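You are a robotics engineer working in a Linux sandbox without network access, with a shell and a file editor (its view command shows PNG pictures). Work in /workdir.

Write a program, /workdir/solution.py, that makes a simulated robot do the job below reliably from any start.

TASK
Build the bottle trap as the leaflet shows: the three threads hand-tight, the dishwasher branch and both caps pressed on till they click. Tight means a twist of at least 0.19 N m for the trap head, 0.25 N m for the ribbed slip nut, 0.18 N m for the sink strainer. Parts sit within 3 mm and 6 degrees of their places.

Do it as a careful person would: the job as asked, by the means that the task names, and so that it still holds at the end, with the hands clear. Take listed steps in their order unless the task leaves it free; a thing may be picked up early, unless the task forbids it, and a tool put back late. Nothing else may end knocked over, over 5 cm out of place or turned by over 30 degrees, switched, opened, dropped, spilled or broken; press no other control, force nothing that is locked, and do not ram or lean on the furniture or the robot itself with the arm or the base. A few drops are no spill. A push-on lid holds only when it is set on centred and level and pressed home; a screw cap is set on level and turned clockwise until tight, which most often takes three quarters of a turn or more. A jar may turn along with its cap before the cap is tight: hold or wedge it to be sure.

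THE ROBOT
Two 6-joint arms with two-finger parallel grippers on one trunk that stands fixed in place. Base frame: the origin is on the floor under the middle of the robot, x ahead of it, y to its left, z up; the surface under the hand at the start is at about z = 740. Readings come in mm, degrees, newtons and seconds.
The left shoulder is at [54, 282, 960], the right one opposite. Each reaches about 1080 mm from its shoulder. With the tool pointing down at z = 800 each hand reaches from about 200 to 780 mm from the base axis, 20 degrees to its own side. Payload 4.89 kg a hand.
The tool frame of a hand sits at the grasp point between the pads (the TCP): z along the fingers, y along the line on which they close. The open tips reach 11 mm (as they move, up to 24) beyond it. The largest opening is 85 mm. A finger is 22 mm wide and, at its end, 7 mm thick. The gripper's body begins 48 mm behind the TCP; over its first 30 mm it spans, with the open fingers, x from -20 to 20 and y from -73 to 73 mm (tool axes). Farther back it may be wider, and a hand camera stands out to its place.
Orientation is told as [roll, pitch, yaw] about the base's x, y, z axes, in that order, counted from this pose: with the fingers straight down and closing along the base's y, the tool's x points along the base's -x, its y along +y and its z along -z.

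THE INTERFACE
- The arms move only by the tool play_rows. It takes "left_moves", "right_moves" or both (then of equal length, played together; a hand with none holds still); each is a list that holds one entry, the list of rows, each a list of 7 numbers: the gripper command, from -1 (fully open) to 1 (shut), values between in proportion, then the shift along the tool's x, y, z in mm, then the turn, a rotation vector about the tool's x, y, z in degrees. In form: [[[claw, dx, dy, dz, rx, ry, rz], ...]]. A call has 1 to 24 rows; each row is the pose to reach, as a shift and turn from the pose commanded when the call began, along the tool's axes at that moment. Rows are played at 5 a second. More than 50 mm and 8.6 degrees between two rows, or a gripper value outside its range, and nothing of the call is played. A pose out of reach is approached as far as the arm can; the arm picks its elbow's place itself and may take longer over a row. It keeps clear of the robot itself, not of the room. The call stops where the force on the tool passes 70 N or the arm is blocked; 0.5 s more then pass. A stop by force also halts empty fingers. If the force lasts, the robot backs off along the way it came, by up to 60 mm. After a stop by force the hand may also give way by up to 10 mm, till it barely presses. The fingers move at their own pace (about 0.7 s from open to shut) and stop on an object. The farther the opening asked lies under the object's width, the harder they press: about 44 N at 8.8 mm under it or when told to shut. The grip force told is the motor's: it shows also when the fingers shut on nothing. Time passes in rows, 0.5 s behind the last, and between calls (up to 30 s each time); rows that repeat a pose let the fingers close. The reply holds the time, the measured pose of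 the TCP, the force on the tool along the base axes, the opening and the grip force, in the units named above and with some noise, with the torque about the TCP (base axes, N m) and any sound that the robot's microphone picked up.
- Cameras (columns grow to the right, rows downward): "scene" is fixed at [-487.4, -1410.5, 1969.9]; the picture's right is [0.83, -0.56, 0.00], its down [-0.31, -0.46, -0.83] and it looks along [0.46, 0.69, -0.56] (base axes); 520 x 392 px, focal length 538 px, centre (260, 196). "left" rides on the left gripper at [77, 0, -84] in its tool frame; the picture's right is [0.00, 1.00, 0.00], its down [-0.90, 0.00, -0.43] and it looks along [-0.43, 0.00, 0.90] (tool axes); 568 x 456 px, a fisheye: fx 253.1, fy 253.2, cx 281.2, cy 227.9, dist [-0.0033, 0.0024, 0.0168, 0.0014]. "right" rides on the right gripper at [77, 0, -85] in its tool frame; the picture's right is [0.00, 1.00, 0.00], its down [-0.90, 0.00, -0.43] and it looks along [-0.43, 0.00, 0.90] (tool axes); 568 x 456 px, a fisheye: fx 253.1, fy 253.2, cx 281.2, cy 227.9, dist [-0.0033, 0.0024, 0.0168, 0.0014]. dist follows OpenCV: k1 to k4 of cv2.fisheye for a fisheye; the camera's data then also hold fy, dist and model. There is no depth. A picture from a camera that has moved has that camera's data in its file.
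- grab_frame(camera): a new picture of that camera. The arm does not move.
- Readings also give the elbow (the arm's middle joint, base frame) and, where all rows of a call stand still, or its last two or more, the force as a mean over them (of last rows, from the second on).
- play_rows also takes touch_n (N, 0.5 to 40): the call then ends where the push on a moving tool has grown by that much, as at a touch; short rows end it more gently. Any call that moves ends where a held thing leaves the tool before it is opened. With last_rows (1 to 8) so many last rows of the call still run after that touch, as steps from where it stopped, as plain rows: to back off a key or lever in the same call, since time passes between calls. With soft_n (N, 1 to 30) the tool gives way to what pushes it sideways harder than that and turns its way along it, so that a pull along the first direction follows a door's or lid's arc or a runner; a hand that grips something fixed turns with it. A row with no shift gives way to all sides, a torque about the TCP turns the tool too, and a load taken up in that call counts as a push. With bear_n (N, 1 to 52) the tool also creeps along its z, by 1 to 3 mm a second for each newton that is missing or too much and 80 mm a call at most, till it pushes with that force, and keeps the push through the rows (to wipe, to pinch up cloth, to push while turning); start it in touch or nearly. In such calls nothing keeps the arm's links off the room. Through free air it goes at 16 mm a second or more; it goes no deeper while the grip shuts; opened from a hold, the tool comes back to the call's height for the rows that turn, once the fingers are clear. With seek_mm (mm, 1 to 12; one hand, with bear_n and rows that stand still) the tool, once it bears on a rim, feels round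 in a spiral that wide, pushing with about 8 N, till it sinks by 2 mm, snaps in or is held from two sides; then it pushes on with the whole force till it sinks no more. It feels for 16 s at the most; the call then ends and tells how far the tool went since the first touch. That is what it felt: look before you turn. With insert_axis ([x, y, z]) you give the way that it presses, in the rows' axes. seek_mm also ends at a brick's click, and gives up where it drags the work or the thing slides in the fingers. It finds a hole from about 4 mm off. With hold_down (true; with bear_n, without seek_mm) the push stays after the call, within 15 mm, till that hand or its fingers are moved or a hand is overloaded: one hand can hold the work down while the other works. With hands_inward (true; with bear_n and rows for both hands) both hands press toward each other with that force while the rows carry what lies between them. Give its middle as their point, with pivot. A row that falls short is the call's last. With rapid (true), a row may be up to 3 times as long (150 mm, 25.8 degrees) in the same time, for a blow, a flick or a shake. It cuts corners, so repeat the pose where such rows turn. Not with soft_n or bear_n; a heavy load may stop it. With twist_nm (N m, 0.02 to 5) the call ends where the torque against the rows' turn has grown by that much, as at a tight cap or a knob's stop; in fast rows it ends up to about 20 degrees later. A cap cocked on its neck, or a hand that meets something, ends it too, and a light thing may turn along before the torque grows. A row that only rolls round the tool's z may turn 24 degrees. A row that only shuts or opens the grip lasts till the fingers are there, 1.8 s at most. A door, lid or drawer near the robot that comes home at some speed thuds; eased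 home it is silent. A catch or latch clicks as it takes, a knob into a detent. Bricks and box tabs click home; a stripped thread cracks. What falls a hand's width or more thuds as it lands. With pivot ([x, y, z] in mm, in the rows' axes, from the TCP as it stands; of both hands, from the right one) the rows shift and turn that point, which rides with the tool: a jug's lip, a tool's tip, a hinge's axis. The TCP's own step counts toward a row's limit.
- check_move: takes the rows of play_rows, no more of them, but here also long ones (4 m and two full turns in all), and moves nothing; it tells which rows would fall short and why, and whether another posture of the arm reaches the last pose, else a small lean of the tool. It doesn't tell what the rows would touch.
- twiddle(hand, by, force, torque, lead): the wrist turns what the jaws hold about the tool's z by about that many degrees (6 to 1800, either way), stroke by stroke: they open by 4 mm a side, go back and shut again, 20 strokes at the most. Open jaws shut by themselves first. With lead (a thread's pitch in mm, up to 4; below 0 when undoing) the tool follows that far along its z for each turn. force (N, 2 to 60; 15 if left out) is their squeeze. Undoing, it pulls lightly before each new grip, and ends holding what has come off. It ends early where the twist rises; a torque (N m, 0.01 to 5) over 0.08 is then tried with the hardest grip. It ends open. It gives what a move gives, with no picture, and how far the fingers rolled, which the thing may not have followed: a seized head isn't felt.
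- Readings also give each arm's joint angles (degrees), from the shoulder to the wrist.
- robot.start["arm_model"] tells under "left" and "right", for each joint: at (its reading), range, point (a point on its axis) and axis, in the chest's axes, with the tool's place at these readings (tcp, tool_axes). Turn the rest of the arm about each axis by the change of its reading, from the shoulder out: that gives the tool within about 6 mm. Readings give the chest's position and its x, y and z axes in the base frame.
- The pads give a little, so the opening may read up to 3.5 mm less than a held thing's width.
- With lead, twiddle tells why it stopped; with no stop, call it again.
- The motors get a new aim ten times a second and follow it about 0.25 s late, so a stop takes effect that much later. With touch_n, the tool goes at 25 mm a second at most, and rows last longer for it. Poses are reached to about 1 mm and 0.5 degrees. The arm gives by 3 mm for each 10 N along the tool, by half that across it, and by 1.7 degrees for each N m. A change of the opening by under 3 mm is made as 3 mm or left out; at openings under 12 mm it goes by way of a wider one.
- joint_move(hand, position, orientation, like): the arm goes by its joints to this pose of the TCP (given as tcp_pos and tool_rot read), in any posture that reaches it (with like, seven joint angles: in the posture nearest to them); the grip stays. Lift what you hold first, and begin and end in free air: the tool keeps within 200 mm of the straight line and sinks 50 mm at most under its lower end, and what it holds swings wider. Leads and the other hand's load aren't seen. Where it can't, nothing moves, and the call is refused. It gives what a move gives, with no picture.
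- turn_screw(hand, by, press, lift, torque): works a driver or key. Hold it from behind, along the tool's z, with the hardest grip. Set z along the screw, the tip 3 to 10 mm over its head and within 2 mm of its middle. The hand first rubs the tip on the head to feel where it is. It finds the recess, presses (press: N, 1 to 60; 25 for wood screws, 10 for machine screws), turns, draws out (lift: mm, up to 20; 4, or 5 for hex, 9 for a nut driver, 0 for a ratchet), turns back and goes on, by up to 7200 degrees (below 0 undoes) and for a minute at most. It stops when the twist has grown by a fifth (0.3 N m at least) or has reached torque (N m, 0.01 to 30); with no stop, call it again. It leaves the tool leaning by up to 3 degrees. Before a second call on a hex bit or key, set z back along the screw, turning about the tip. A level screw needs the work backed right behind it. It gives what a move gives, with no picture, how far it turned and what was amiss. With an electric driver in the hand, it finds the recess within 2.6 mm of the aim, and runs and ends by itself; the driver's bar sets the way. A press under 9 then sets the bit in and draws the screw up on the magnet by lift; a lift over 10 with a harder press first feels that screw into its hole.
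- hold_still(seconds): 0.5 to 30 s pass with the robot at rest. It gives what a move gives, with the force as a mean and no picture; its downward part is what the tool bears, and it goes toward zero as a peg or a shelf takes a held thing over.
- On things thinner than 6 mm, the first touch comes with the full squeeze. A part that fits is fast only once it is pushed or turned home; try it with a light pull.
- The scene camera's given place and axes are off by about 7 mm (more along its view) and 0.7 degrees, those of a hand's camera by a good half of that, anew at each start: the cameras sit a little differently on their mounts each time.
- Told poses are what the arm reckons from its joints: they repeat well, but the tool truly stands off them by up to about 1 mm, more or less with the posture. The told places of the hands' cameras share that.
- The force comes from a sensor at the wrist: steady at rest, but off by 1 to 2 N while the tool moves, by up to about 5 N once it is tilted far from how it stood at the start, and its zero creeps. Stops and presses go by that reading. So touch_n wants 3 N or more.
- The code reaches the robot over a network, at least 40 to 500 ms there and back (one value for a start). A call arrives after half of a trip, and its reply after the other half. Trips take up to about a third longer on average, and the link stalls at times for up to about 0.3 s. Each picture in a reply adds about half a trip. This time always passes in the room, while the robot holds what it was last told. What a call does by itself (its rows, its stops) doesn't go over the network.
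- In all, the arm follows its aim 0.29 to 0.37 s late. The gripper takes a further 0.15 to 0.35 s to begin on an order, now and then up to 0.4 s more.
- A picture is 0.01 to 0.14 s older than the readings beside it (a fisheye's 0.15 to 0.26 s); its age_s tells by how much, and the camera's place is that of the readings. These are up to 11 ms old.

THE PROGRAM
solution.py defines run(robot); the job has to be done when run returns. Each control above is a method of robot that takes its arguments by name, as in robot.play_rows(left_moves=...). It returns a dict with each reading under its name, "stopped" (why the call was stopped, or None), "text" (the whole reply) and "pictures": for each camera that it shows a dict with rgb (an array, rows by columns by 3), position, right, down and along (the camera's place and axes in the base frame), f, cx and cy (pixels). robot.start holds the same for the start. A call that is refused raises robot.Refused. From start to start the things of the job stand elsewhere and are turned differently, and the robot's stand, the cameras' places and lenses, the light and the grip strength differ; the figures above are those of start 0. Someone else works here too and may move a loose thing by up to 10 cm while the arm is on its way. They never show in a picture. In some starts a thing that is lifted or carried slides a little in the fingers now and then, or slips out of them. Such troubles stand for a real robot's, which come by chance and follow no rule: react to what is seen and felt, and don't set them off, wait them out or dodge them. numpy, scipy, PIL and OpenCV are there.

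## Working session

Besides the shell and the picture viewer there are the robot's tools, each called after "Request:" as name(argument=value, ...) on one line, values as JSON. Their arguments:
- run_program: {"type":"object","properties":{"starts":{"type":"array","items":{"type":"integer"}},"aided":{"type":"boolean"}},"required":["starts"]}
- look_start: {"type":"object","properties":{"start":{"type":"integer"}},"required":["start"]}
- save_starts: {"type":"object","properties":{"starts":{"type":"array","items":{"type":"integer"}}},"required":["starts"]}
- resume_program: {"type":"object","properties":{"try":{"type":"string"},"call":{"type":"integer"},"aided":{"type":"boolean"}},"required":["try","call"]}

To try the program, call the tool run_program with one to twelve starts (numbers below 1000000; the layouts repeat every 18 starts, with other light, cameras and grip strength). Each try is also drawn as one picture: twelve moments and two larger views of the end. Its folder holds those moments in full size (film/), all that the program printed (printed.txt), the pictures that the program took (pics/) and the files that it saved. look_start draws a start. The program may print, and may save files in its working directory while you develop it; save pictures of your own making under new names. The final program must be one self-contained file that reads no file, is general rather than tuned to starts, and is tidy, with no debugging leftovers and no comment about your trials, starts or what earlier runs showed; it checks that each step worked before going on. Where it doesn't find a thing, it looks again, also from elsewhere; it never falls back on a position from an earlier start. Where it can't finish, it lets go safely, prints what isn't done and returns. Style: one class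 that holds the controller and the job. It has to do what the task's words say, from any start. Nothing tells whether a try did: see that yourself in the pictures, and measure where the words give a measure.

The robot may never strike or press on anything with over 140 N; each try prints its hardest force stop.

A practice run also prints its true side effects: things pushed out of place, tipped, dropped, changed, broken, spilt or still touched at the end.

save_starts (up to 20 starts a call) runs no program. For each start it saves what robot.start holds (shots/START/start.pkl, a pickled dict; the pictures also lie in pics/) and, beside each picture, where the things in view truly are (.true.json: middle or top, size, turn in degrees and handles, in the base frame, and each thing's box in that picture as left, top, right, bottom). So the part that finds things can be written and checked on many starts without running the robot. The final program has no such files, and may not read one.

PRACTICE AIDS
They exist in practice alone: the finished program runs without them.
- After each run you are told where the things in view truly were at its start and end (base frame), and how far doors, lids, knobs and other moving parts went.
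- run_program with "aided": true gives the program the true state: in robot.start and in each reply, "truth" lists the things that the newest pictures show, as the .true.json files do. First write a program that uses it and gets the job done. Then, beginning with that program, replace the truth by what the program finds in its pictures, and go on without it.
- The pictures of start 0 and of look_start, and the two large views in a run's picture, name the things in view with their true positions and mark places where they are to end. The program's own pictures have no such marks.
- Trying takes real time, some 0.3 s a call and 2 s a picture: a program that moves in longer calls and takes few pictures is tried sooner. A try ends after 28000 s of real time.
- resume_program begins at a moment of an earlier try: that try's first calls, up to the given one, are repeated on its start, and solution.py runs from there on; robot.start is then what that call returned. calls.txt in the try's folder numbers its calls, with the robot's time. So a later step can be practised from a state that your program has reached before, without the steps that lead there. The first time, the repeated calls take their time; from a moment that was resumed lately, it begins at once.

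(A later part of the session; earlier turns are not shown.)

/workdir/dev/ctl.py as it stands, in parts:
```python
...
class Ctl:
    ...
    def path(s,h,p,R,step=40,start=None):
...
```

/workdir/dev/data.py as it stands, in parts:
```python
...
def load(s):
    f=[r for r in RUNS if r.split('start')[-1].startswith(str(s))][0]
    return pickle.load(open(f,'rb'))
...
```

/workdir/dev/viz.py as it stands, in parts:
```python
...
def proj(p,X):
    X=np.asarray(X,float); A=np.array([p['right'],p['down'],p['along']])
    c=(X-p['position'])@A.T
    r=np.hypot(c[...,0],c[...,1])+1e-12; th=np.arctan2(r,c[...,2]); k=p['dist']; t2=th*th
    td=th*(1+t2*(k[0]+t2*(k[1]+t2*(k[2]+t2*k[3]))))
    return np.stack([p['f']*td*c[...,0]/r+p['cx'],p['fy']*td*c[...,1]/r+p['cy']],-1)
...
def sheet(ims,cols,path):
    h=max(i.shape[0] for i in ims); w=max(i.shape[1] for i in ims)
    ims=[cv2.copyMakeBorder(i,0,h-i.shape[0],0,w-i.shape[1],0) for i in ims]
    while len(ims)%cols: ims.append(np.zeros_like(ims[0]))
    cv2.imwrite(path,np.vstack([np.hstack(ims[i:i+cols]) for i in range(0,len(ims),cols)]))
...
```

View /tmp/a.png

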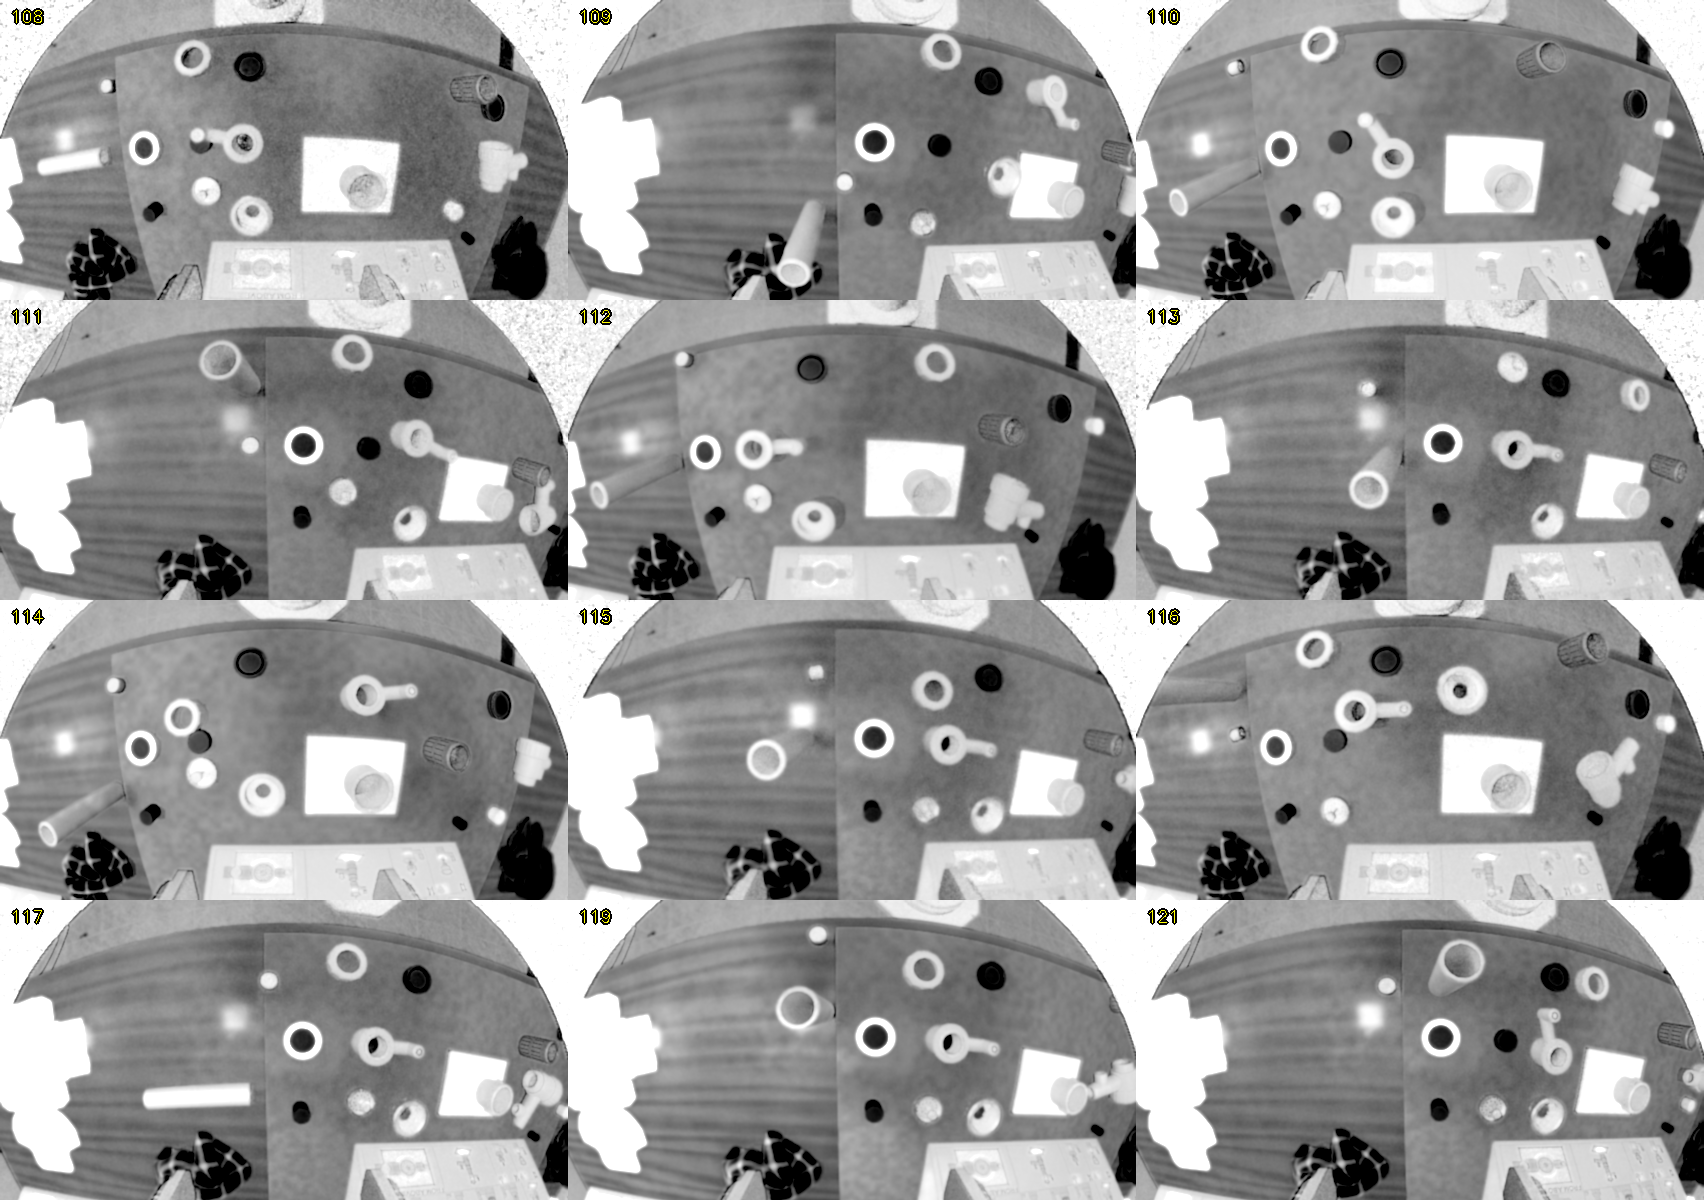

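```bash
cd /workdir; cat > dev/core.py <<'E'
import numpy as np, cv2
from types import SimpleNamespace as Record
from scipy.optimize import least_squares
from scipy.spatial.transform import Rotation
UP=np.array([0,0,1.])
def unit(v): return v/(np.linalg.norm(v,axis=-1,keepdims=True)+1e-12)
def turn(axis,deg=1): return Rotation.from_rotvec(np.asarray(axis,float)*deg,degrees=True).as_matrix()
def post(r,z0,z1,bore=0,x=0,y=0): return [x,y,z0,x,y,z1,r,bore]
def pipe(r,x0,x1,z,bore=0): return [x0,0,z,x1,0,z,r,bore]
def line(a,b): return [*a,*b,0,0]
def placed(rods,p,R): return np.c_[rods[:,:3]@R.T+p,rods[:,3:6]@R.T+p,rods[:,6:]]
def tip(gap): return np.sqrt(57.15**2-(gap/2-5)**2)-32.3
def blocked(points,eye,rods):
    a,axis=rods[:,:3],rods[:,3:6]-rods[:,:3]; length=np.linalg.norm(axis,axis=1); axis=unit(axis)
    o=points[:,None]-a; d=unit(eye-points)[:,None]
    oz,dz=(o*axis).sum(2),(d*axis).sum(2)+1e-9
    A=1-dz**2+1e-9; B=(o*d).sum(2)-oz*dz; C=(o*o).sum(2)-oz**2-np.maximum(rods[:,6]-0.15,0)**2
    root=np.sqrt(np.maximum(B*B-A*C,0)); t0,t1=(0.15-oz)/dz,(length-0.15-oz)/dz
    return (np.maximum(np.maximum((-B-root)/A,np.minimum(t0,t1)),0.1)<np.minimum((-B+root)/A,np.maximum(t0,t1))).any(1)
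def outline(rods,eye):
    P,T,K=[],[],[]
    for i,rod in enumerate(rods):
        a,b,r,bore=rod[:3],rod[3:6],rod[6],rod[7]; axis=unit(b-a)
        side=unit(np.cross(axis,eye-a)+1e-9); front=np.cross(side,axis)
        for j,(c,rad) in enumerate(((a,r),(b,r),(a,bore),(b,bore))):
            if rad:
                w=np.linspace(0,2*np.pi,int(16+2*rad),endpoint=False)[:,None]
                P.append(c+rad*(np.cos(w)*front+np.sin(w)*side)); T.append(np.cos(w)*side-np.sin(w)*front); K+= [i*5+j]*len(w)
        k=r/max((eye-a)@front,1e-6); n=int(np.linalg.norm(b-a)/3)
        if k<1 and n:
            for s in((-1,1) if r else (1,)):
                P.append(a+(b-a)*(np.arange(n)[:,None]+.5)/n+r*(k*front+s*np.sqrt(1-k*k)*side)); T.append(np.tile(axis,(n,1))); K+=[i*5+4]*n
    return np.vstack(P),np.vstack(T),np.array(K)
def finger_boxes(gap):
    h,t=gap/2,tip(gap); out=[]
    for s in(-1,1):
        out.append([[x,s*y,z] for x in(-11,11) for y,z in((h,t),(h+7,t),(h,t-38),(h+14,t-38))])
        out.append([[x,s*y,z] for x in(-20,20) for y,z in((h,t-36),(h+16,t-36),(4,-75),(h/3+58,-62))])
    out.append([[x,y,z] for x in(-38,38) for y in(-45,45) for z in(-70,-90)])
    return np.array(out,float)
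class Eye:
    def __init__(s): s.fix={'left':np.zeros(6),'right':np.zeros(6)}; s.ref={}
    def camera(s,v,fix=None):
        fix=s.fix[v.hand] if fix is None else fix
        return v.position+fix[:3]@v.axes,turn(fix[3:6])@v.axes
    def project(s,v,X,fix=None):
        eye,axes=s.camera(v,fix); c=(X-eye)@axes.T; r=np.hypot(c[...,0],c[...,1])+1e-9; th=np.arctan2(r,c[...,2])
        th=th*np.polyval([*v.dist[::-1],1],th*th)
        return c[...,:2]*(th/r)[...,None]*v.f+v.centre
    def view(s,p):
        v=Record(hand=p['hand'],position=np.array(p['position']),axes=np.array([p['right'],p['down'],p['along']]),f=np.array([p['f'],p['fy']]),centre=np.array([p['cx'],p['cy']]),dist=list(p['dist']),tcp=p['tcp'],R=p['R'],tag=p['tag'],T=p['T'],rgb=p['rgb'])
        rgb=p['rgb'].astype(np.float32); H,W=rgb.shape[:2]
        free=np.zeros((H,W),np.uint8); cv2.circle(free,(W//2,H//2),275,1,-1)
        for box in finger_boxes(p['gap']):
            cv2.fillConvexPoly(free,cv2.convexHull(s.project(v,box@v.R.T+v.tcp).astype(np.int32)),0)
        v.free=cv2.erode(free,np.ones((5,5)),borderValue=0)
        rgb=cv2.GaussianBlur(rgb,(0,0),0.6)/s.ref.get(v.hand,np.array([180,155,117],np.float32))
        v.tones=rgb@np.array([[.33,-1.2,1.5],[.34,-1.2,-1.5],[.33,2.4,0]],np.float32)
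        return v
    def edges(s,v,rods,reach,others=None,shift=0):
        eye=s.camera(v)[0]; X,T,K=outline(rods,eye); uv=s.project(v,X)
        n=unit(s.project(v,X+0.1*T)-uv)[:,::-1]*[1,-1]
        at=np.clip(uv.round().astype(int),0,np.array(v.free.shape[::-1])-1)
        ok=(v.free[at[:,1],at[:,0]]>0)&~blocked(X,eye,rods if others is None else np.vstack([rods,others]))
        X,uv,n,K=X[ok],uv[ok],n[ok],K[ok]
        if len(X)<8: return None
        span=np.ceil(1.5*shift+2.5*reach+1); d=np.arange(-span,span+.1,.5)
        at=(uv[:,None]+d[:,None]*n[:,None]).astype(np.float32)
        g=np.linalg.norm(np.gradient(cv2.remap(v.tones,at,None,cv2.INTER_CUBIC,borderMode=cv2.BORDER_REPLICATE),.5,axis=1),axis=2)
        g=g/(g+0.08); rows=np.arange(len(X)); mid=np.zeros(len(X))
        if shift:
            grid=np.mgrid[-shift:shift+.1,-shift:shift+.1].reshape(2,-1)
            ridge=g-cv2.blur(g,(13,1))
            mid=n@grid[:,ridge[rows[:,None],np.round(2*(n@grid+span)).astype(int)].sum(0).argmax()]
        peak=(g[:,1:-1]>=g[:,:-2])&(g[:,1:-1]>g[:,2:])
        k=1+(g[:,1:-1]*peak*np.exp(-.5*((d[1:-1]-mid[:,None])/reach)**2)).argmax(1)
        a,b,c=g[rows,k-1],g[rows,k],g[rows,k+1]
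        off=d[k]+np.clip(.25*(a-c)/(a-2*b+c-1e-9),-.25,.25)
        w=np.clip((b-0.15)/0.4,0,1)*np.exp(-.5*((off-mid)/(1.5*reach))**2)
        return Record(v=v,X=X,n=n,at=((uv*n).sum(1)+off),w=w,off=off,K=K)
    def fit(s,rods,p,R,views,spread,others=None,shift=6,lens=None,steps=(2,1.5,1,1)):
        p0,R0=p,R; x=np.zeros(6+6*bool(lens)); scale=np.r_[spread,[4,4,4,.5,.5,.5]][:len(x)]
        if lens: x[6:]=s.fix[lens]
        for i,reach in enumerate(steps):
            found=[m for m in(s.edges(v,placed(rods,p,R),reach,others,shift*(i==0)) for v in views) if m]
            if not found: return p0,R0,0,[]
            for m in found: m.local=(m.X-p)@R
            def miss(x):
                P,Q=p0+x[:3],turn(x[3:6])@R0
                e=np.concatenate([np.sqrt(m.w)*((s.project(m.v,m.local@Q.T+P,x[6:] if lens else None)*m.n).sum(1)-m.at) for m in found])
                return np.r_[e/(1+(e/(.7*reach))**2)**.25,1.5*x/scale]
            for _ in range(3):
                e=miss(x); J=np.array([(miss(x+1e-3*u)-e)/1e-3 for u in np.eye(len(x))]).T
                x=x-np.linalg.lstsq(J,e,rcond=None)[0]
            p,R=p0+x[:3],turn(x[3:6])@R0
            if lens: s.fix[lens]=x[6:]
        return p,R,np.concatenate([m.w*(abs(m.off)<1) for m in found]).mean(),found
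def draw(e,v,rods,p,R,half=70,n=420,at=None,found=None):
    c=e.project(v,np.array(at if at is not None else placed(rods,p,R)[:,:6].reshape(-1,3).mean(0)))
    k=n/(2*half); M=np.array([[k,0,n/2-k*c[0]],[0,k,n/2-k*c[1]]])
    im=cv2.warpAffine(v.rgb[...,::-1],M,(n,n),flags=cv2.INTER_CUBIC).copy()
    m=e.edges(v,placed(rods,p,R),1)
    if m:
        for q,w,o in zip(e.project(v,m.X),m.w,m.off):
            q=(q*k+M[:,2]); cv2.circle(im,(int(round(q[0])),int(round(q[1]))),1,(0,255,0) if w>.4 and abs(o)<1 else (0,0,255),-1)
    return im
E
cat > /tmp/v.py <<'E'
import sys; sys.path.insert(0,'/workdir/dev')
from viz import sheet,label; from data import *; from core import *
c=[(-55,-70,10),(55,-70,10),(55,70,10),(-55,70,10)]
stand=np.array([post(31,10,28),post(25,28,78,21.5)]+[line(c[i-1],c[i]) for i in range(4)],float)
ims=[]
for s in (113,116):
  S=load(s); e=Eye()
  for h in('left','right'):
    V=[e.view(p) for p in S if p['hand']==h and p['tag'] in('survey','calib')]
    p=np.array([*V[0].T['trap bowl stand']['centre'][:2],752.])
    q,R,sc,f=e.fit(stand,p,np.eye(3),V,[9,9,1,.01,.01,3],shift=9,lens=h,steps=(2,2,1.5,1,1))
    print(s,h,(q-p).round(2),e.fix[h].round(2),sc)
    if s==113: ims+=[draw(e,v,stand,q,R,80 if i else 50) for i,v in enumerate(V[:4])]
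for v in V[1:3]:
    im=v.rgb[...,::-1].copy(); im[v.free==0,2]+=70; ims.append(cv2.resize(im,(420,337)))
for p in [p for p in S if 'pre' in p['tag']][3:5]:
    v=e.view(p); im=v.rgb[...,::-1].copy(); im[v.free==0,2]+=70; ims.append(cv2.resize(im,(420,337)))
sheet(ims,4,'/tmp/a.png')
E
time python /tmp/v.py
```

```text
113 left [0.9  0.46 0.09] [ 1.25  3.56  3.17 -0.42  0.2  -0.06] 0.854729959120036
113 right [ 0.09 -1.09 -0.23] [-1.96  0.66 -3.94 -0.36  0.19  0.3 ] 0.8265041145635308
116 left [-0.73  0.41 -0.08] [-1.23  4.34  0.47 -0.62 -0.1  -0.24] 0.84500277475649
116 right [0.34 0.38 0.5 ] [ 0.21  1.03  9.15 -0.07  0.26 -0.13] 0.8280411755333622
real	0m2.947s
user	0m3.501s
sys	0m0.280s
```

View /tmp/a.png

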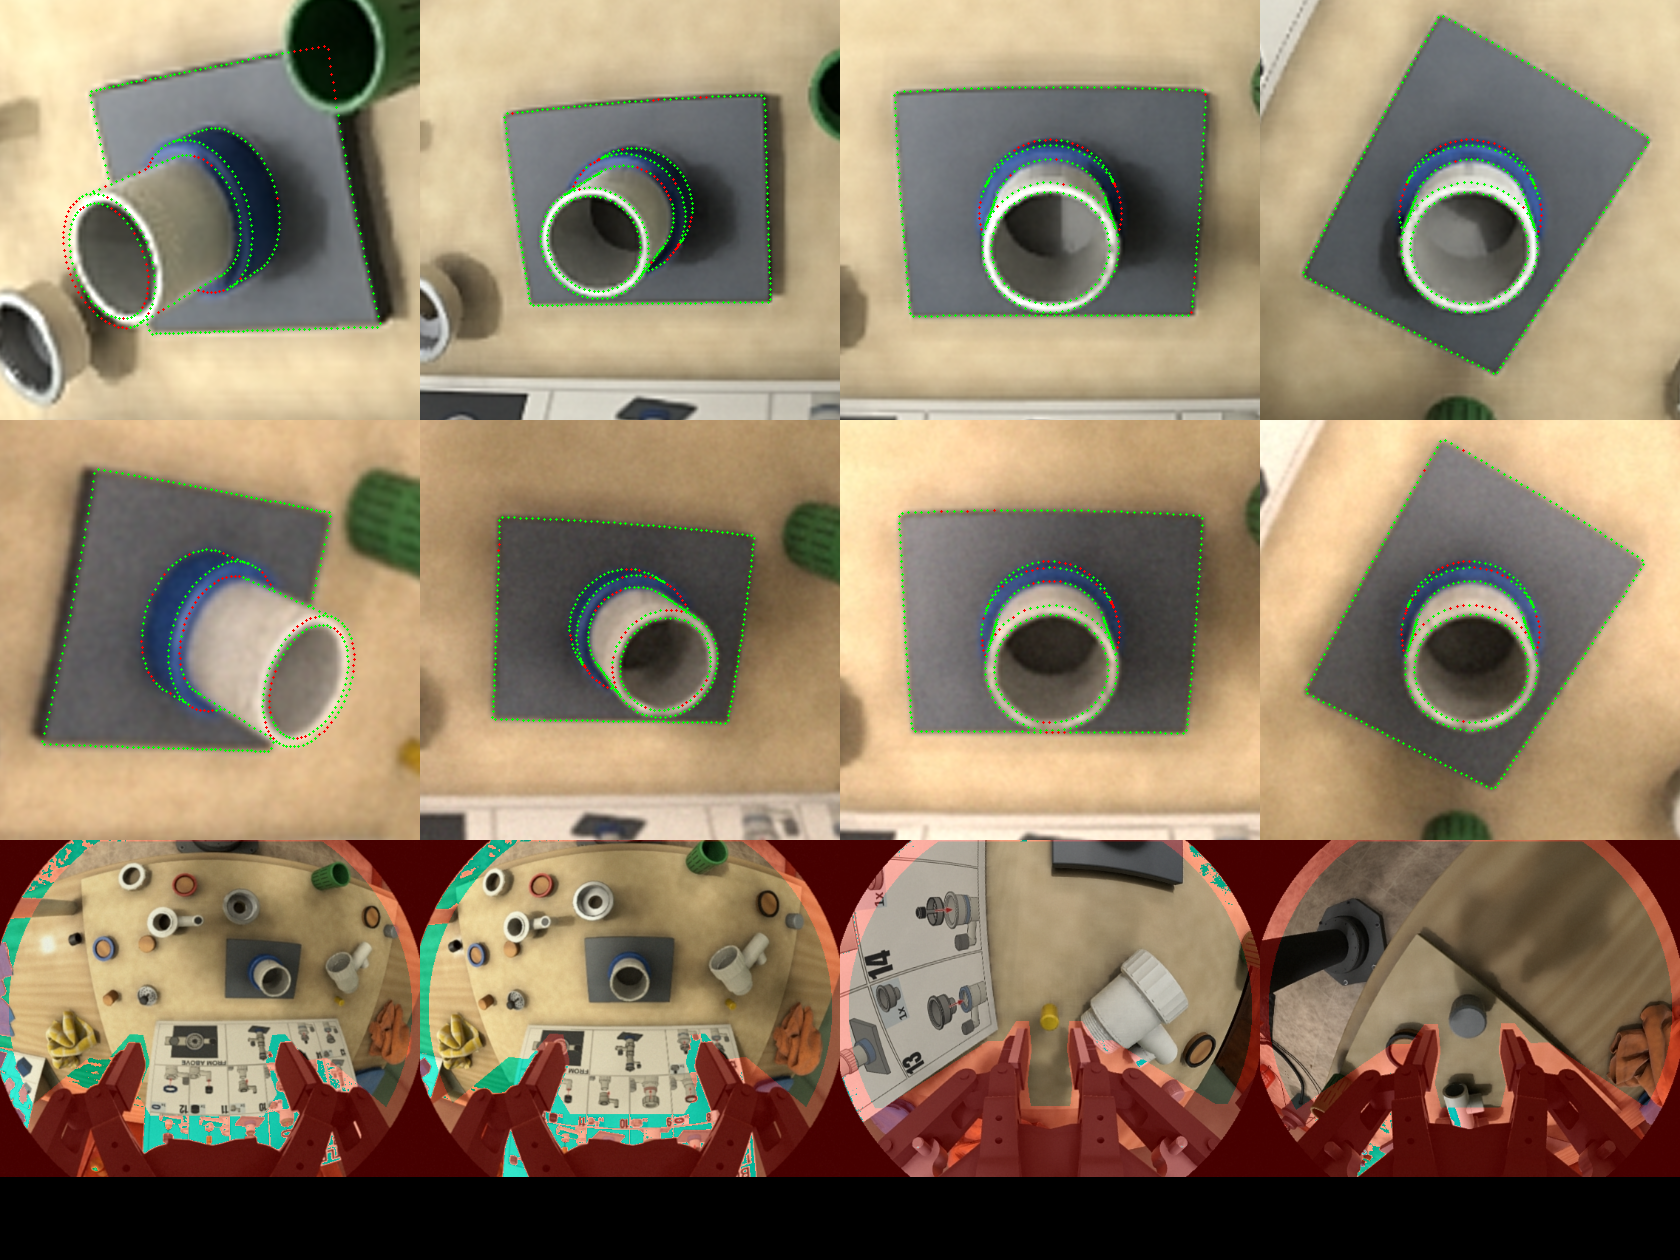

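```bash
cd /workdir; cat > dev/measure.py <<'E'
from core import *
def joint(blocks,rods,anchor,verbose=True):
    """blocks: (eye,hand or None,p,R,spread,found). Returns per-feature dr,dz."""
    nK=len(rods)*5; H=np.eye(2*nK)*0.5; b=np.zeros(2*nK); cnt=np.zeros(nK); sup=np.zeros(nK); tot=np.zeros(nK)
    for k in anchor: H[k,k]+=1e6
    for e,lens,p,R,spread,found in blocks:
        W=placed(rods,p,R); JL,JS,E=[],[],[]
        for m in found:
            rod=W[m.K//5]; ax=unit(rod[:,3:6]-rod[:,:3]); o=m.X-rod[:,:3]; rad=unit(o-ax*(o*ax).sum(1)[:,None])
            ln=rod[:,6]==0; out=np.cross(ax,UP); rad[ln]=out[ln]; ax[ln]=UP
            f=lambda X,fix=None:(e.project(m.v,X,fix)*m.n).sum(1)
            f0=f(m.X); r=f0-m.at; w=np.sqrt(m.w/(1+(r/.6)**2))
            cols=[(f(m.X+.01*u)-f0)/.01 for u in np.eye(3)]+[(f((m.X-p)@turn(u*.01).T+p)-f0)/.01 for u in np.eye(3)]
            if lens: cols+=[(f(m.X,e.fix[lens]+.01*u)-f0)/.01 for u in np.eye(6)]
            S=np.zeros((len(r),2*nK)); i=np.arange(len(r)); S[i,m.K]=(f(m.X+.01*rad)-f0)/.01; S[i,nK+m.K]=(f(m.X+.01*ax)-f0)/.01*((m.K%5<4)|ln)
            JL.append(np.array(cols).T*w[:,None]); JS.append(S*w[:,None]); E.append(r*w); np.add.at(tot,m.K,1); np.add.at(sup,m.K,m.w*(abs(m.off)<1))
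        if not JL: continue
        JL,JS,E=np.vstack(JL),np.vstack(JS),np.concatenate(E)
        pr=np.r_[spread,[4,4,4,.5,.5,.5]][:JL.shape[1]]
        A=np.linalg.inv(JL.T@JL+np.diag((1.5/pr)**2)); C=JS.T@JL
        H+=JS.T@JS-C@A@C.T; b+=JS.T@E-C@A@(JL.T@E)
    d=-np.linalg.solve(H,b); sd=np.sqrt(np.diag(np.linalg.inv(H)))
    if verbose:
      for k in range(nK):
        if tot[k]>30:
            rod=rods[k//5]; j=k%5; L=np.linalg.norm(rod[3:6]-rod[:3]); ax=unit(rod[3:6]-rod[:3]); z0=rod[:3]@ax
            r=rod[7] if j in(2,3) else rod[6]; z=z0+L*(j%2) if j<4 else rod[2]
            print(f'  rod{k//5} {["bot","top","bot-in","top-in","side"][j]:7s} n={tot[k]:6.0f} sup={sup[k]/tot[k]:.2f} r {r:.1f}->{r+d[k]:.2f} (±{sd[k]:.2f})  z {z:.1f}->{z+d[nK+k]:.2f} (±{sd[nK+k]:.2f})')
    return d
E
cat > /tmp/v.py <<'E'
import sys; sys.path.insert(0,'/workdir/dev')
from viz import sheet,label; from data import *; from measure import *
zp=float(sys.argv[1]); c=[(-55,-70,zp),(55,-70,zp),(55,70,zp),(-55,70,zp)]
stand=np.array([post(float(sys.argv[2]),zp,float(sys.argv[3])),post(25,float(sys.argv[3]),78,21.5)]+[line(c[i-1],c[i]) for i in range(4)],float)
B=[];out={}
for s in STARTS:
  S=load(s); e=Eye()
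  for h in('left','right'):
    V=[e.view(p) for p in S if p['hand']==h and p['tag'] in('survey','calib')]
    p=np.array([*V[0].T['trap bowl stand']['centre'][:2],752.]); sp=[9,9,.3,.01,.01,3]
    q,R,sc,f=e.fit(stand,p,np.eye(3),V,sp,shift=9,lens=h,steps=(2,2,1.5,1,1)); B.append((e,h,q,R,sp,f))
    print(s,h,(q-p).round(2),e.fix[h].round(2),round(sc,2),[round(float(np.sqrt((m.w*m.off**2).sum()/m.w.sum())),2) for m in f])
    for v in V: v.tones=v.rgb=v.free=None
  out[s]=e.fix
pickle.dump(out,open('/tmp/fix.pkl','wb'))
joint(B,stand,[30+6])
E
time python /tmp/v.py 10 31 28
```

```text
108 left [0.59 0.18 0.04] [-0.52  2.97  8.92 -0.68 -0.17 -0.35] 0.85 [0.64, 0.5, 0.57, 0.57, 0.52]
108 right [ 0.08 -1.56 -0.05] [ 1.01  3.1  -7.65 -0.08  0.   -0.03] 0.84 [0.59, 0.58, 0.53, 0.54, 0.55]
109 left [-0.22  0.13 -0.03] [ 3.47  1.72 -4.66 -0.82 -0.2   0.07] 0.83 [0.7, 0.53, 0.61, 0.54, 0.54]
109 right [0.09 0.43 0.01] [-1.65  0.31  2.   -0.6   0.2  -0.03] 0.83 [0.61, 0.61, 0.53, 0.57, 0.57]
110 left [0.43 0.23 0.  ] [-2.42  2.53  1.52 -0.93 -0.33  0.21] 0.85 [0.67, 0.48, 0.57, 0.56, 0.54]
110 right [ 0.09 -0.86  0.01] [-5.88  3.61  4.11 -0.56  0.33 -0.56] 0.84 [0.62, 0.56, 0.52, 0.56, 0.59]
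111 left [-0.24 -0.38  0.03] [ 2.38  1.94  6.51 -0.35 -0.37  0.04] 0.84 [0.7, 0.54, 0.59, 0.51, 0.5]
111 right [ 0.39 -0.84 -0.01] [ 2.41 -2.   -2.12 -0.82  0.39  0.16] 0.84 [0.62, 0.52, 0.58, 0.53, 0.55]
112 left [-0.84 -0.94 -0.04] [-2.83  5.65 -4.52  0.03 -0.41 -0.25] 0.86 [0.64, 0.54, 0.54, 0.5, 0.51]
112 right [-1.06 -0.24 -0.  ] [ 6.25 -0.99 -1.29 -0.57 -0.43 -0.1 ] 0.82 [0.66, 0.62, 0.59, 0.58, 0.6]
113 left [0.91 0.46 0.01] [ 1.25  3.51  3.27 -0.42  0.2  -0.05] 0.85 [0.66, 0.55, 0.52, 0.5, 0.53]
113 right [ 0.09 -1.09 -0.02] [-1.97  0.76 -4.12 -0.36  0.19  0.3 ] 0.82 [0.64, 0.6, 0.56, 0.57, 0.59]
114 left [-0.06  0.78  0.03] [-4.01  1.93  5.79 -0.52 -0.53  0.01] 0.84 [0.67, 0.53, 0.58, 0.52, 0.54]
114 right [1.01 0.26 0.03] [-0.41  3.44  7.55 -0.65  0.17 -0.06] 0.82 [0.64, 0.56, 0.52, 0.59, 0.62]
115 left [-0.32  0.03 -0.02] [ 0.74  3.85 -1.23 -0.23 -0.3  -0.05] 0.85 [0.61, 0.54, 0.59, 0.49, 0.52]
115 right [0.2  0.91 0.01] [-0.61  3.02  2.53 -0.15  0.12  0.14] 0.82 [0.63, 0.62, 0.53, 0.6, 0.55]
116 left [-0.73  0.41 -0.01] [-1.3   4.42  0.42 -0.64 -0.11 -0.24] 0.85 [0.66, 0.6, 0.56, 0.51, 0.53]
116 right [0.34 0.38 0.05] [ 0.21  0.87  9.55 -0.08  0.25 -0.12] 0.83 [0.67, 0.57, 0.54, 0.56, 0.55]
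117 left [ 0.15 -0.16  0.03] [ 0.13  3.12  6.96 -0.84 -0.84 -0.06] 0.87 [0.64, 0.53, 0.54, 0.5, 0.54]
117 right [-0.13  0.19 -0.01] [ 2.91  3.23 -0.83 -0.58  0.1  -0.15] 0.86 [0.6, 0.57, 0.48, 0.53, 0.54]
119 left [-0.36  0.43 -0.03] [-0.46  3.56 -3.85 -0.24 -0.47 -0.18] 0.85 [0.62, 0.55, 0.52, 0.52, 0.56]
119 right [-0.04 -0.95  0.03] [-1.56  3.96  8.12 -0.46  0.24 -0.05] 0.83 [0.67, 0.57, 0.54, 0.53, 0.55]
121 left [ 0.8  -0.07 -0.  ] [-1.94  0.14 -0.06 -0.21 -0.61 -0.59] 0.85 [0.63, 0.53, 0.59, 0.51, 0.52]
121 right [ 0.29 -1.1  -0.  ] [-0.28  2.95  0.01  0.07  0.16 -0.03] 0.84 [0.63, 0.58, 0.52, 0.54, 0.55]
  rod0 bot     n=  4006 sup=0.69 r 31.0->31.00 (±0.04)  z 10.0->11.49 (±0.17)
  rod0 top     n=  5860 sup=0.57 r 31.0->31.55 (±0.03)  z 28.0->29.68 (±0.15)
  rod0 side    n=  1340 sup=0.64 r 31.0->31.57 (±0.06)  z 10.0->10.00 (±1.41)
  rod1 bot     n=  3568 sup=0.78 r 25.0->24.92 (±0.04)  z 28.0->30.25 (±0.20)
  rod1 top     n=  7920 sup=0.82 r 25.0->24.84 (±0.02)  z 78.0->78.00 (±0.00)
  rod1 top-in  n=  7080 sup=0.89 r 21.5->21.49 (±0.02)  z 78.0->77.99 (±0.08)
  rod1 side    n=  3840 sup=0.93 r 25.0->25.04 (±0.02)  z 28.0->28.00 (±1.41)
  rod2 side    n=  5520 sup=0.94 r 0.0->0.09 (±0.03)  z 10.0->10.59 (±0.16)
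  rod3 side    n=  4073 sup=0.97 r 0.0->-0.13 (±0.03)  z 10.0->10.79 (±0.11)
  rod4 side    n=  5517 sup=0.97 r 0.0->0.03 (±0.04)  z 10.0->10.60 (±0.18)
  rod5 side    n=  4076 sup=0.94 r 0.0->-0.29 (±0.04)  z 10.0->11.81 (±0.12)
real	0m9.046s
user	0m15.292s
sys	0m0.412s
```

```bash
cd /workdir; python /tmp/v.py 12 31.5 30 | cut -c1-150 | sed -n '1,8p;25,40p'; cat > /tmp/w.py <<'E'
import sys; sys.path.insert(0,'/workdir/dev')
from viz import sheet,label; from data import *; from measure import *
zp=12; c=[(-55,-70,zp),(55,-70,zp),(55,70,zp),(-55,70,zp)]
stand=np.array([post(31.5,zp,30),post(25,30,78,21.5)]+[line(c[i-1],c[i]) for i in range(4)],float)
np.set_printoptions(suppress=True,linewidth=200)
for s in STARTS[:5]:
  S=load(s); e=Eye()
  for h in('left','right'):
    V=[e.view(p) for p in S if p['hand']==h and p['tag'] in('survey','calib')]
    p=np.array([*V[0].T['trap bowl stand']['centre'][:2],752.]); sp=[9,9,.3,.01,.01,3]
    q,R,sc,f=e.fit(stand,p,np.eye(3),V,sp,shift=9,lens=h,steps=(2,2,1.5,1,1))
    v=V[0]; f0,c0,d0=v.f.copy(),v.centre.copy(),list(v.dist)
    def res(x,mode):
        out=[]
        for i,m in enumerate(f):
            m.v.f=f0*(1+x[9]/100*(mode&1)); m.v.centre=c0+x[10:12]*(mode>>1&1); m.v.dist=[d0[0]+x[12]/100*(mode>>1&1)]+d0[1:]
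            X=(m.X-q)@turn([0,0,x[8]]).T+q+[x[6],x[7],0]+x[13+3*i:16+3*i]*(mode>>2&1)
            out.append(np.sqrt(m.w)*((e.project(m.v,X,x[:6])*m.n).sum(1)-m.at))
        return np.r_[np.concatenate(out),x[9:13]*.3,x[13:]*1.5]
    for mode in(0,1,3,4,7):
        r=least_squares(res,np.r_[e.fix[h],np.zeros(22)],args=(mode,),loss='soft_l1',f_scale=.4,max_nfev=12)
        print(s,h,mode,round(r.cost,1),r.x[:6].round(2),r.x[9:13].round(2),r.x[13:].round(1) if mode&4 else '')
E
python /tmp/w.py | head -32
```

```text
108 left [0.67 0.16 0.04] [ 0.18  1.34  8.1  -0.26 -0.02 -0.31] 0.89 [0.55, 0.43, 0.52, 0.47, 0.49]
108 right [ 0.13 -1.56 -0.05] [ 0.74  2.01 -9.23  0.22 -0.04 -0.05] 0.88 [0.53, 0.51, 0.49, 0.48, 0.5]
109 left [-0.19  0.09 -0.03] [ 4.13  0.46 -6.   -0.49 -0.07  0.07] 0.86 [0.64, 0.5, 0.57, 0.49, 0.49]
109 right [0.13 0.45 0.  ] [-1.97 -0.69  0.28 -0.32  0.14 -0.05] 0.88 [0.57, 0.49, 0.49, 0.49, 0.51]
110 left [0.46 0.22 0.  ] [-1.87  1.05  0.44 -0.55 -0.21  0.2 ] 0.9 [0.59, 0.41, 0.51, 0.48, 0.53]
110 right [ 0.12 -0.82  0.01] [-6.19  2.64  2.6  -0.28  0.27 -0.58] 0.89 [0.54, 0.47, 0.45, 0.5, 0.53]
111 left [-0.22 -0.41  0.03] [ 2.82  0.76  5.24 -0.03 -0.29  0.07] 0.86 [0.64, 0.48, 0.53, 0.46, 0.49]
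111 right [ 0.45 -0.78 -0.01] [ 2.12 -3.08 -3.75 -0.53  0.35  0.11] 0.88 [0.56, 0.46, 0.55, 0.47, 0.52]
  rod0 bot     n=  4014 sup=0.64 r 31.5->31.35 (±0.04)  z 12.0->13.37 (±0.17)
  rod0 top     n=  6070 sup=0.73 r 31.5->31.92 (±0.03)  z 30.0->31.70 (±0.13)
  rod0 side    n=  1310 sup=0.84 r 31.5->31.83 (±0.05)  z 12.0->12.00 (±1.41)
  rod1 bot     n=  3600 sup=0.85 r 25.0->24.98 (±0.04)  z 30.0->32.08 (±0.18)
  rod1 top     n=  7920 sup=0.88 r 25.0->24.93 (±0.02)  z 78.0->78.00 (±0.00)
  rod1 top-in  n=  7080 sup=0.93 r 21.5->21.53 (±0.02)  z 78.0->77.89 (±0.07)
  rod1 side    n=  3730 sup=0.94 r 25.0->25.08 (±0.02)  z 30.0->30.00 (±1.41)
  rod2 side    n=  5520 sup=0.94 r 0.0->0.06 (±0.03)  z 12.0->11.99 (±0.15)
  rod3 side    n=  4076 sup=0.97 r 0.0->-0.18 (±0.03)  z 12.0->12.34 (±0.10)
  rod4 side    n=  5520 sup=0.97 r 0.0->0.02 (±0.04)  z 12.0->12.26 (±0.17)
  rod5 side    n=  4078 sup=0.95 r 0.0->-0.33 (±0.04)  z 12.0->13.33 (±0.11)
108 left 0 165.6 [ 0.18  1.5   8.17 -0.3  -0.02 -0.31] [0. 0. 0. 0.] 
108 left 1 165.6 [ 0.23  1.51  8.05 -0.3  -0.01 -0.31] [0.04 0.   0.   0.  ] 
108 left 3 154.9 [ 0.38  2.09  5.18  0.2   2.05 -0.04] [ 1.06 -9.14  2.75 -0.34] 
108 left 4 148.4 [ 0.75  1.97  7.67 -0.34  0.08 -0.41] [-0.  0. -0. -0.] [ 0.  -3.5 -2.5 -0.  -0.1 -0.8  0.1  0.5  0.  -0.1  0.   1.4  0.1  0.1  0.6]
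108 left 7 146.1 [ 0.52  2.11  6.03  0.22  0.84 -0.09] [ 0.61 -3.75  2.64 -0.54] [-0.  -1.6 -0.3  0.2 -0.  -0.6 -0.   0.5 -0.1 -0.1 -0.   1.3  0.   0.1  0.5]
108 right 0 167.2 [ 0.78  2.02 -9.3   0.22 -0.04 -0.04] [0. 0. 0. 0.] 
108 right 1 166.9 [  0.44   2.15 -10.29   0.2   -0.1   -0.04] [0.3 0.  0.  0. ] 
108 right 3 164.4 [  0.41   2.51 -12.79   0.52  -0.52  -0.16] [ 1.14  1.92  1.74 -0.53] 
108 right 4 165.3 [ 0.3   2.14 -9.45  0.2  -0.11 -0.05] [ 0. -0. -0.  0.] [ 0.   0.5  0.  -0.1  0.  -0.   0.  -0.2  0.2  0.1 -0.  -0.1 -0.  -0.1 -0.1]
108 right 7 163.7 [  0.17   2.54 -12.83   0.37  -0.51  -0.13] [ 1.13  1.67  1.06 -0.49] [ 0.   0.1  0.1 -0.   0.1 -0.1  0.  -0.2  0.2  0.  -0.  -0.1 -0.  -0.  -0.1]
109 left 0 184.6 [ 4.1   0.66 -6.03 -0.53 -0.07  0.08] [0. 0. 0. 0.] 
109 left 1 184.1 [ 3.72  0.53 -4.96 -0.51 -0.15  0.08] [-0.34  0.    0.    0.  ] 
109 left 3 181.4 [ 3.87  0.89 -7.17 -0.42  1.    0.18] [ 0.44 -4.98  0.69 -0.31] 
109 left 4 174.0 [ 4.56  0.77 -6.19 -0.54 -0.01  0.02] [-0. -0.  0. -0.] [-0.  -1.6 -1.4  0.1 -0.1 -0.7 -0.3  0.4  0.1 -0.1  0.2  0.5  0.2 -0.   0.2]
109 left 7 172.1 [ 4.03  0.63 -6.23 -0.02  0.27  0.29] [ 0.09 -1.82  2.31 -0.48] [-0.1 -0.7  0.   0.3 -0.1 -0.7 -0.4  0.4 -0.  -0.1  0.1  0.3  0.2 -0.   0.1]
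109 right 0 170.1 [-1.99 -0.55  0.32 -0.35  0.14 -0.06] [0. 0. 0. 0.] 
109 right 1 167.9 [-2.77 -0.28 -1.92 -0.39 -0.02 -0.04] [0.71 0.   0.   0.  ] 
109 right 3 162.7 [-2.87  0.3  -6.41 -0.17 -0.36 -0.15] [ 2.29  1.5   1.43 -0.93] 
109 right 4 164.0 [-2.29 -0.29  0.25 -0.39  0.09 -0.03] [-0.  0. -0.  0.] [ 0.   0.8 -0.2 -0.1 -0.2  0.  -0.1 -0.1  0.8  0.1  0.2  0.   0.1 -0.2 -0.2]
109 right 7 158.3 [-2.76  0.42 -6.35 -0.52 -0.32 -0.04] [ 2.31  1.35 -0.05 -1.  ] [ 0.   0.1  0.  -0.1 -0.2 -0.2 -0.1 -0.   0.9  0.1  0.2  0.   0.1 -0.1 -0.2]
110 left 0 174.1 [-1.95  1.33  0.45 -0.61 -0.23  0.21] [0. 0. 0. 0.] 
110 left 1 173.9 [-2.18  1.24  1.11 -0.59 -0.28  0.22] [-0.22  0.    0.    0.  ] 
110 left 3 160.9 [-2.07  1.81 -1.04  0.25  2.19  0.6 ] [  0.48 -10.98   4.18  -0.16] 
110 left 4 153.5 [-1.33  1.74 -0.04 -0.64 -0.12  0.09] [ 0.  0. -0. -0.] [ 0.  -3.6 -2.9 -0.1 -0.1 -1.2  0.1  0.5  0.2 -0.1  0.   1.7  0.1  0.1  0.1]
110 left 7 149.7 [-2.    1.61  0.69  0.27  0.77  0.55] [-0.22 -4.78  3.93 -0.38] [-0.1 -1.7 -0.1  0.3 -0.  -0.8 -0.   0.4  0.1 -0.1 -0.1  1.6 -0.   0.1 -0. ]
110 right 0 165.6 [-6.26  2.85  2.69 -0.32  0.26 -0.59] [0. 0. 0. 0.] 
110 right 1 162.3 [-7.29  3.2  -0.05 -0.38  0.05 -0.57] [0.89 0.   0.   0.  ] 
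110 right 3 159.7 [-7.4   3.59 -2.95 -0.25 -0.4  -0.66] [ 1.92  1.95  0.9  -0.59] 
110 right 4 162.8 [-6.82  2.89  2.67 -0.34  0.16 -0.62] [-0. -0. -0.  0.] [ 0.   0.6  0.2 -0.  -0.1 -0.1 -0.  -0.1  0.1  0.1  0.   0.  -0.1 -0.1 -0.3]
110 right 7 159.1 [-7.37  3.56 -2.71 -0.34 -0.35 -0.64] [ 1.86  1.79  0.5  -0.63] [-0.   0.   0.1  0.   0.  -0.2 -0.1  0.   0.1  0.1  0.   0.1 -0.  -0.1 -0.2]
111 left 0 171.4 [ 2.82  0.85  5.27 -0.05 -0.29  0.07] [0. 0. 0. 0.] 
111 left 1 171.2 [ 3.04  0.92  4.68 -0.06 -0.24  0.07] [0.2 0.  0.  0. ] 
```

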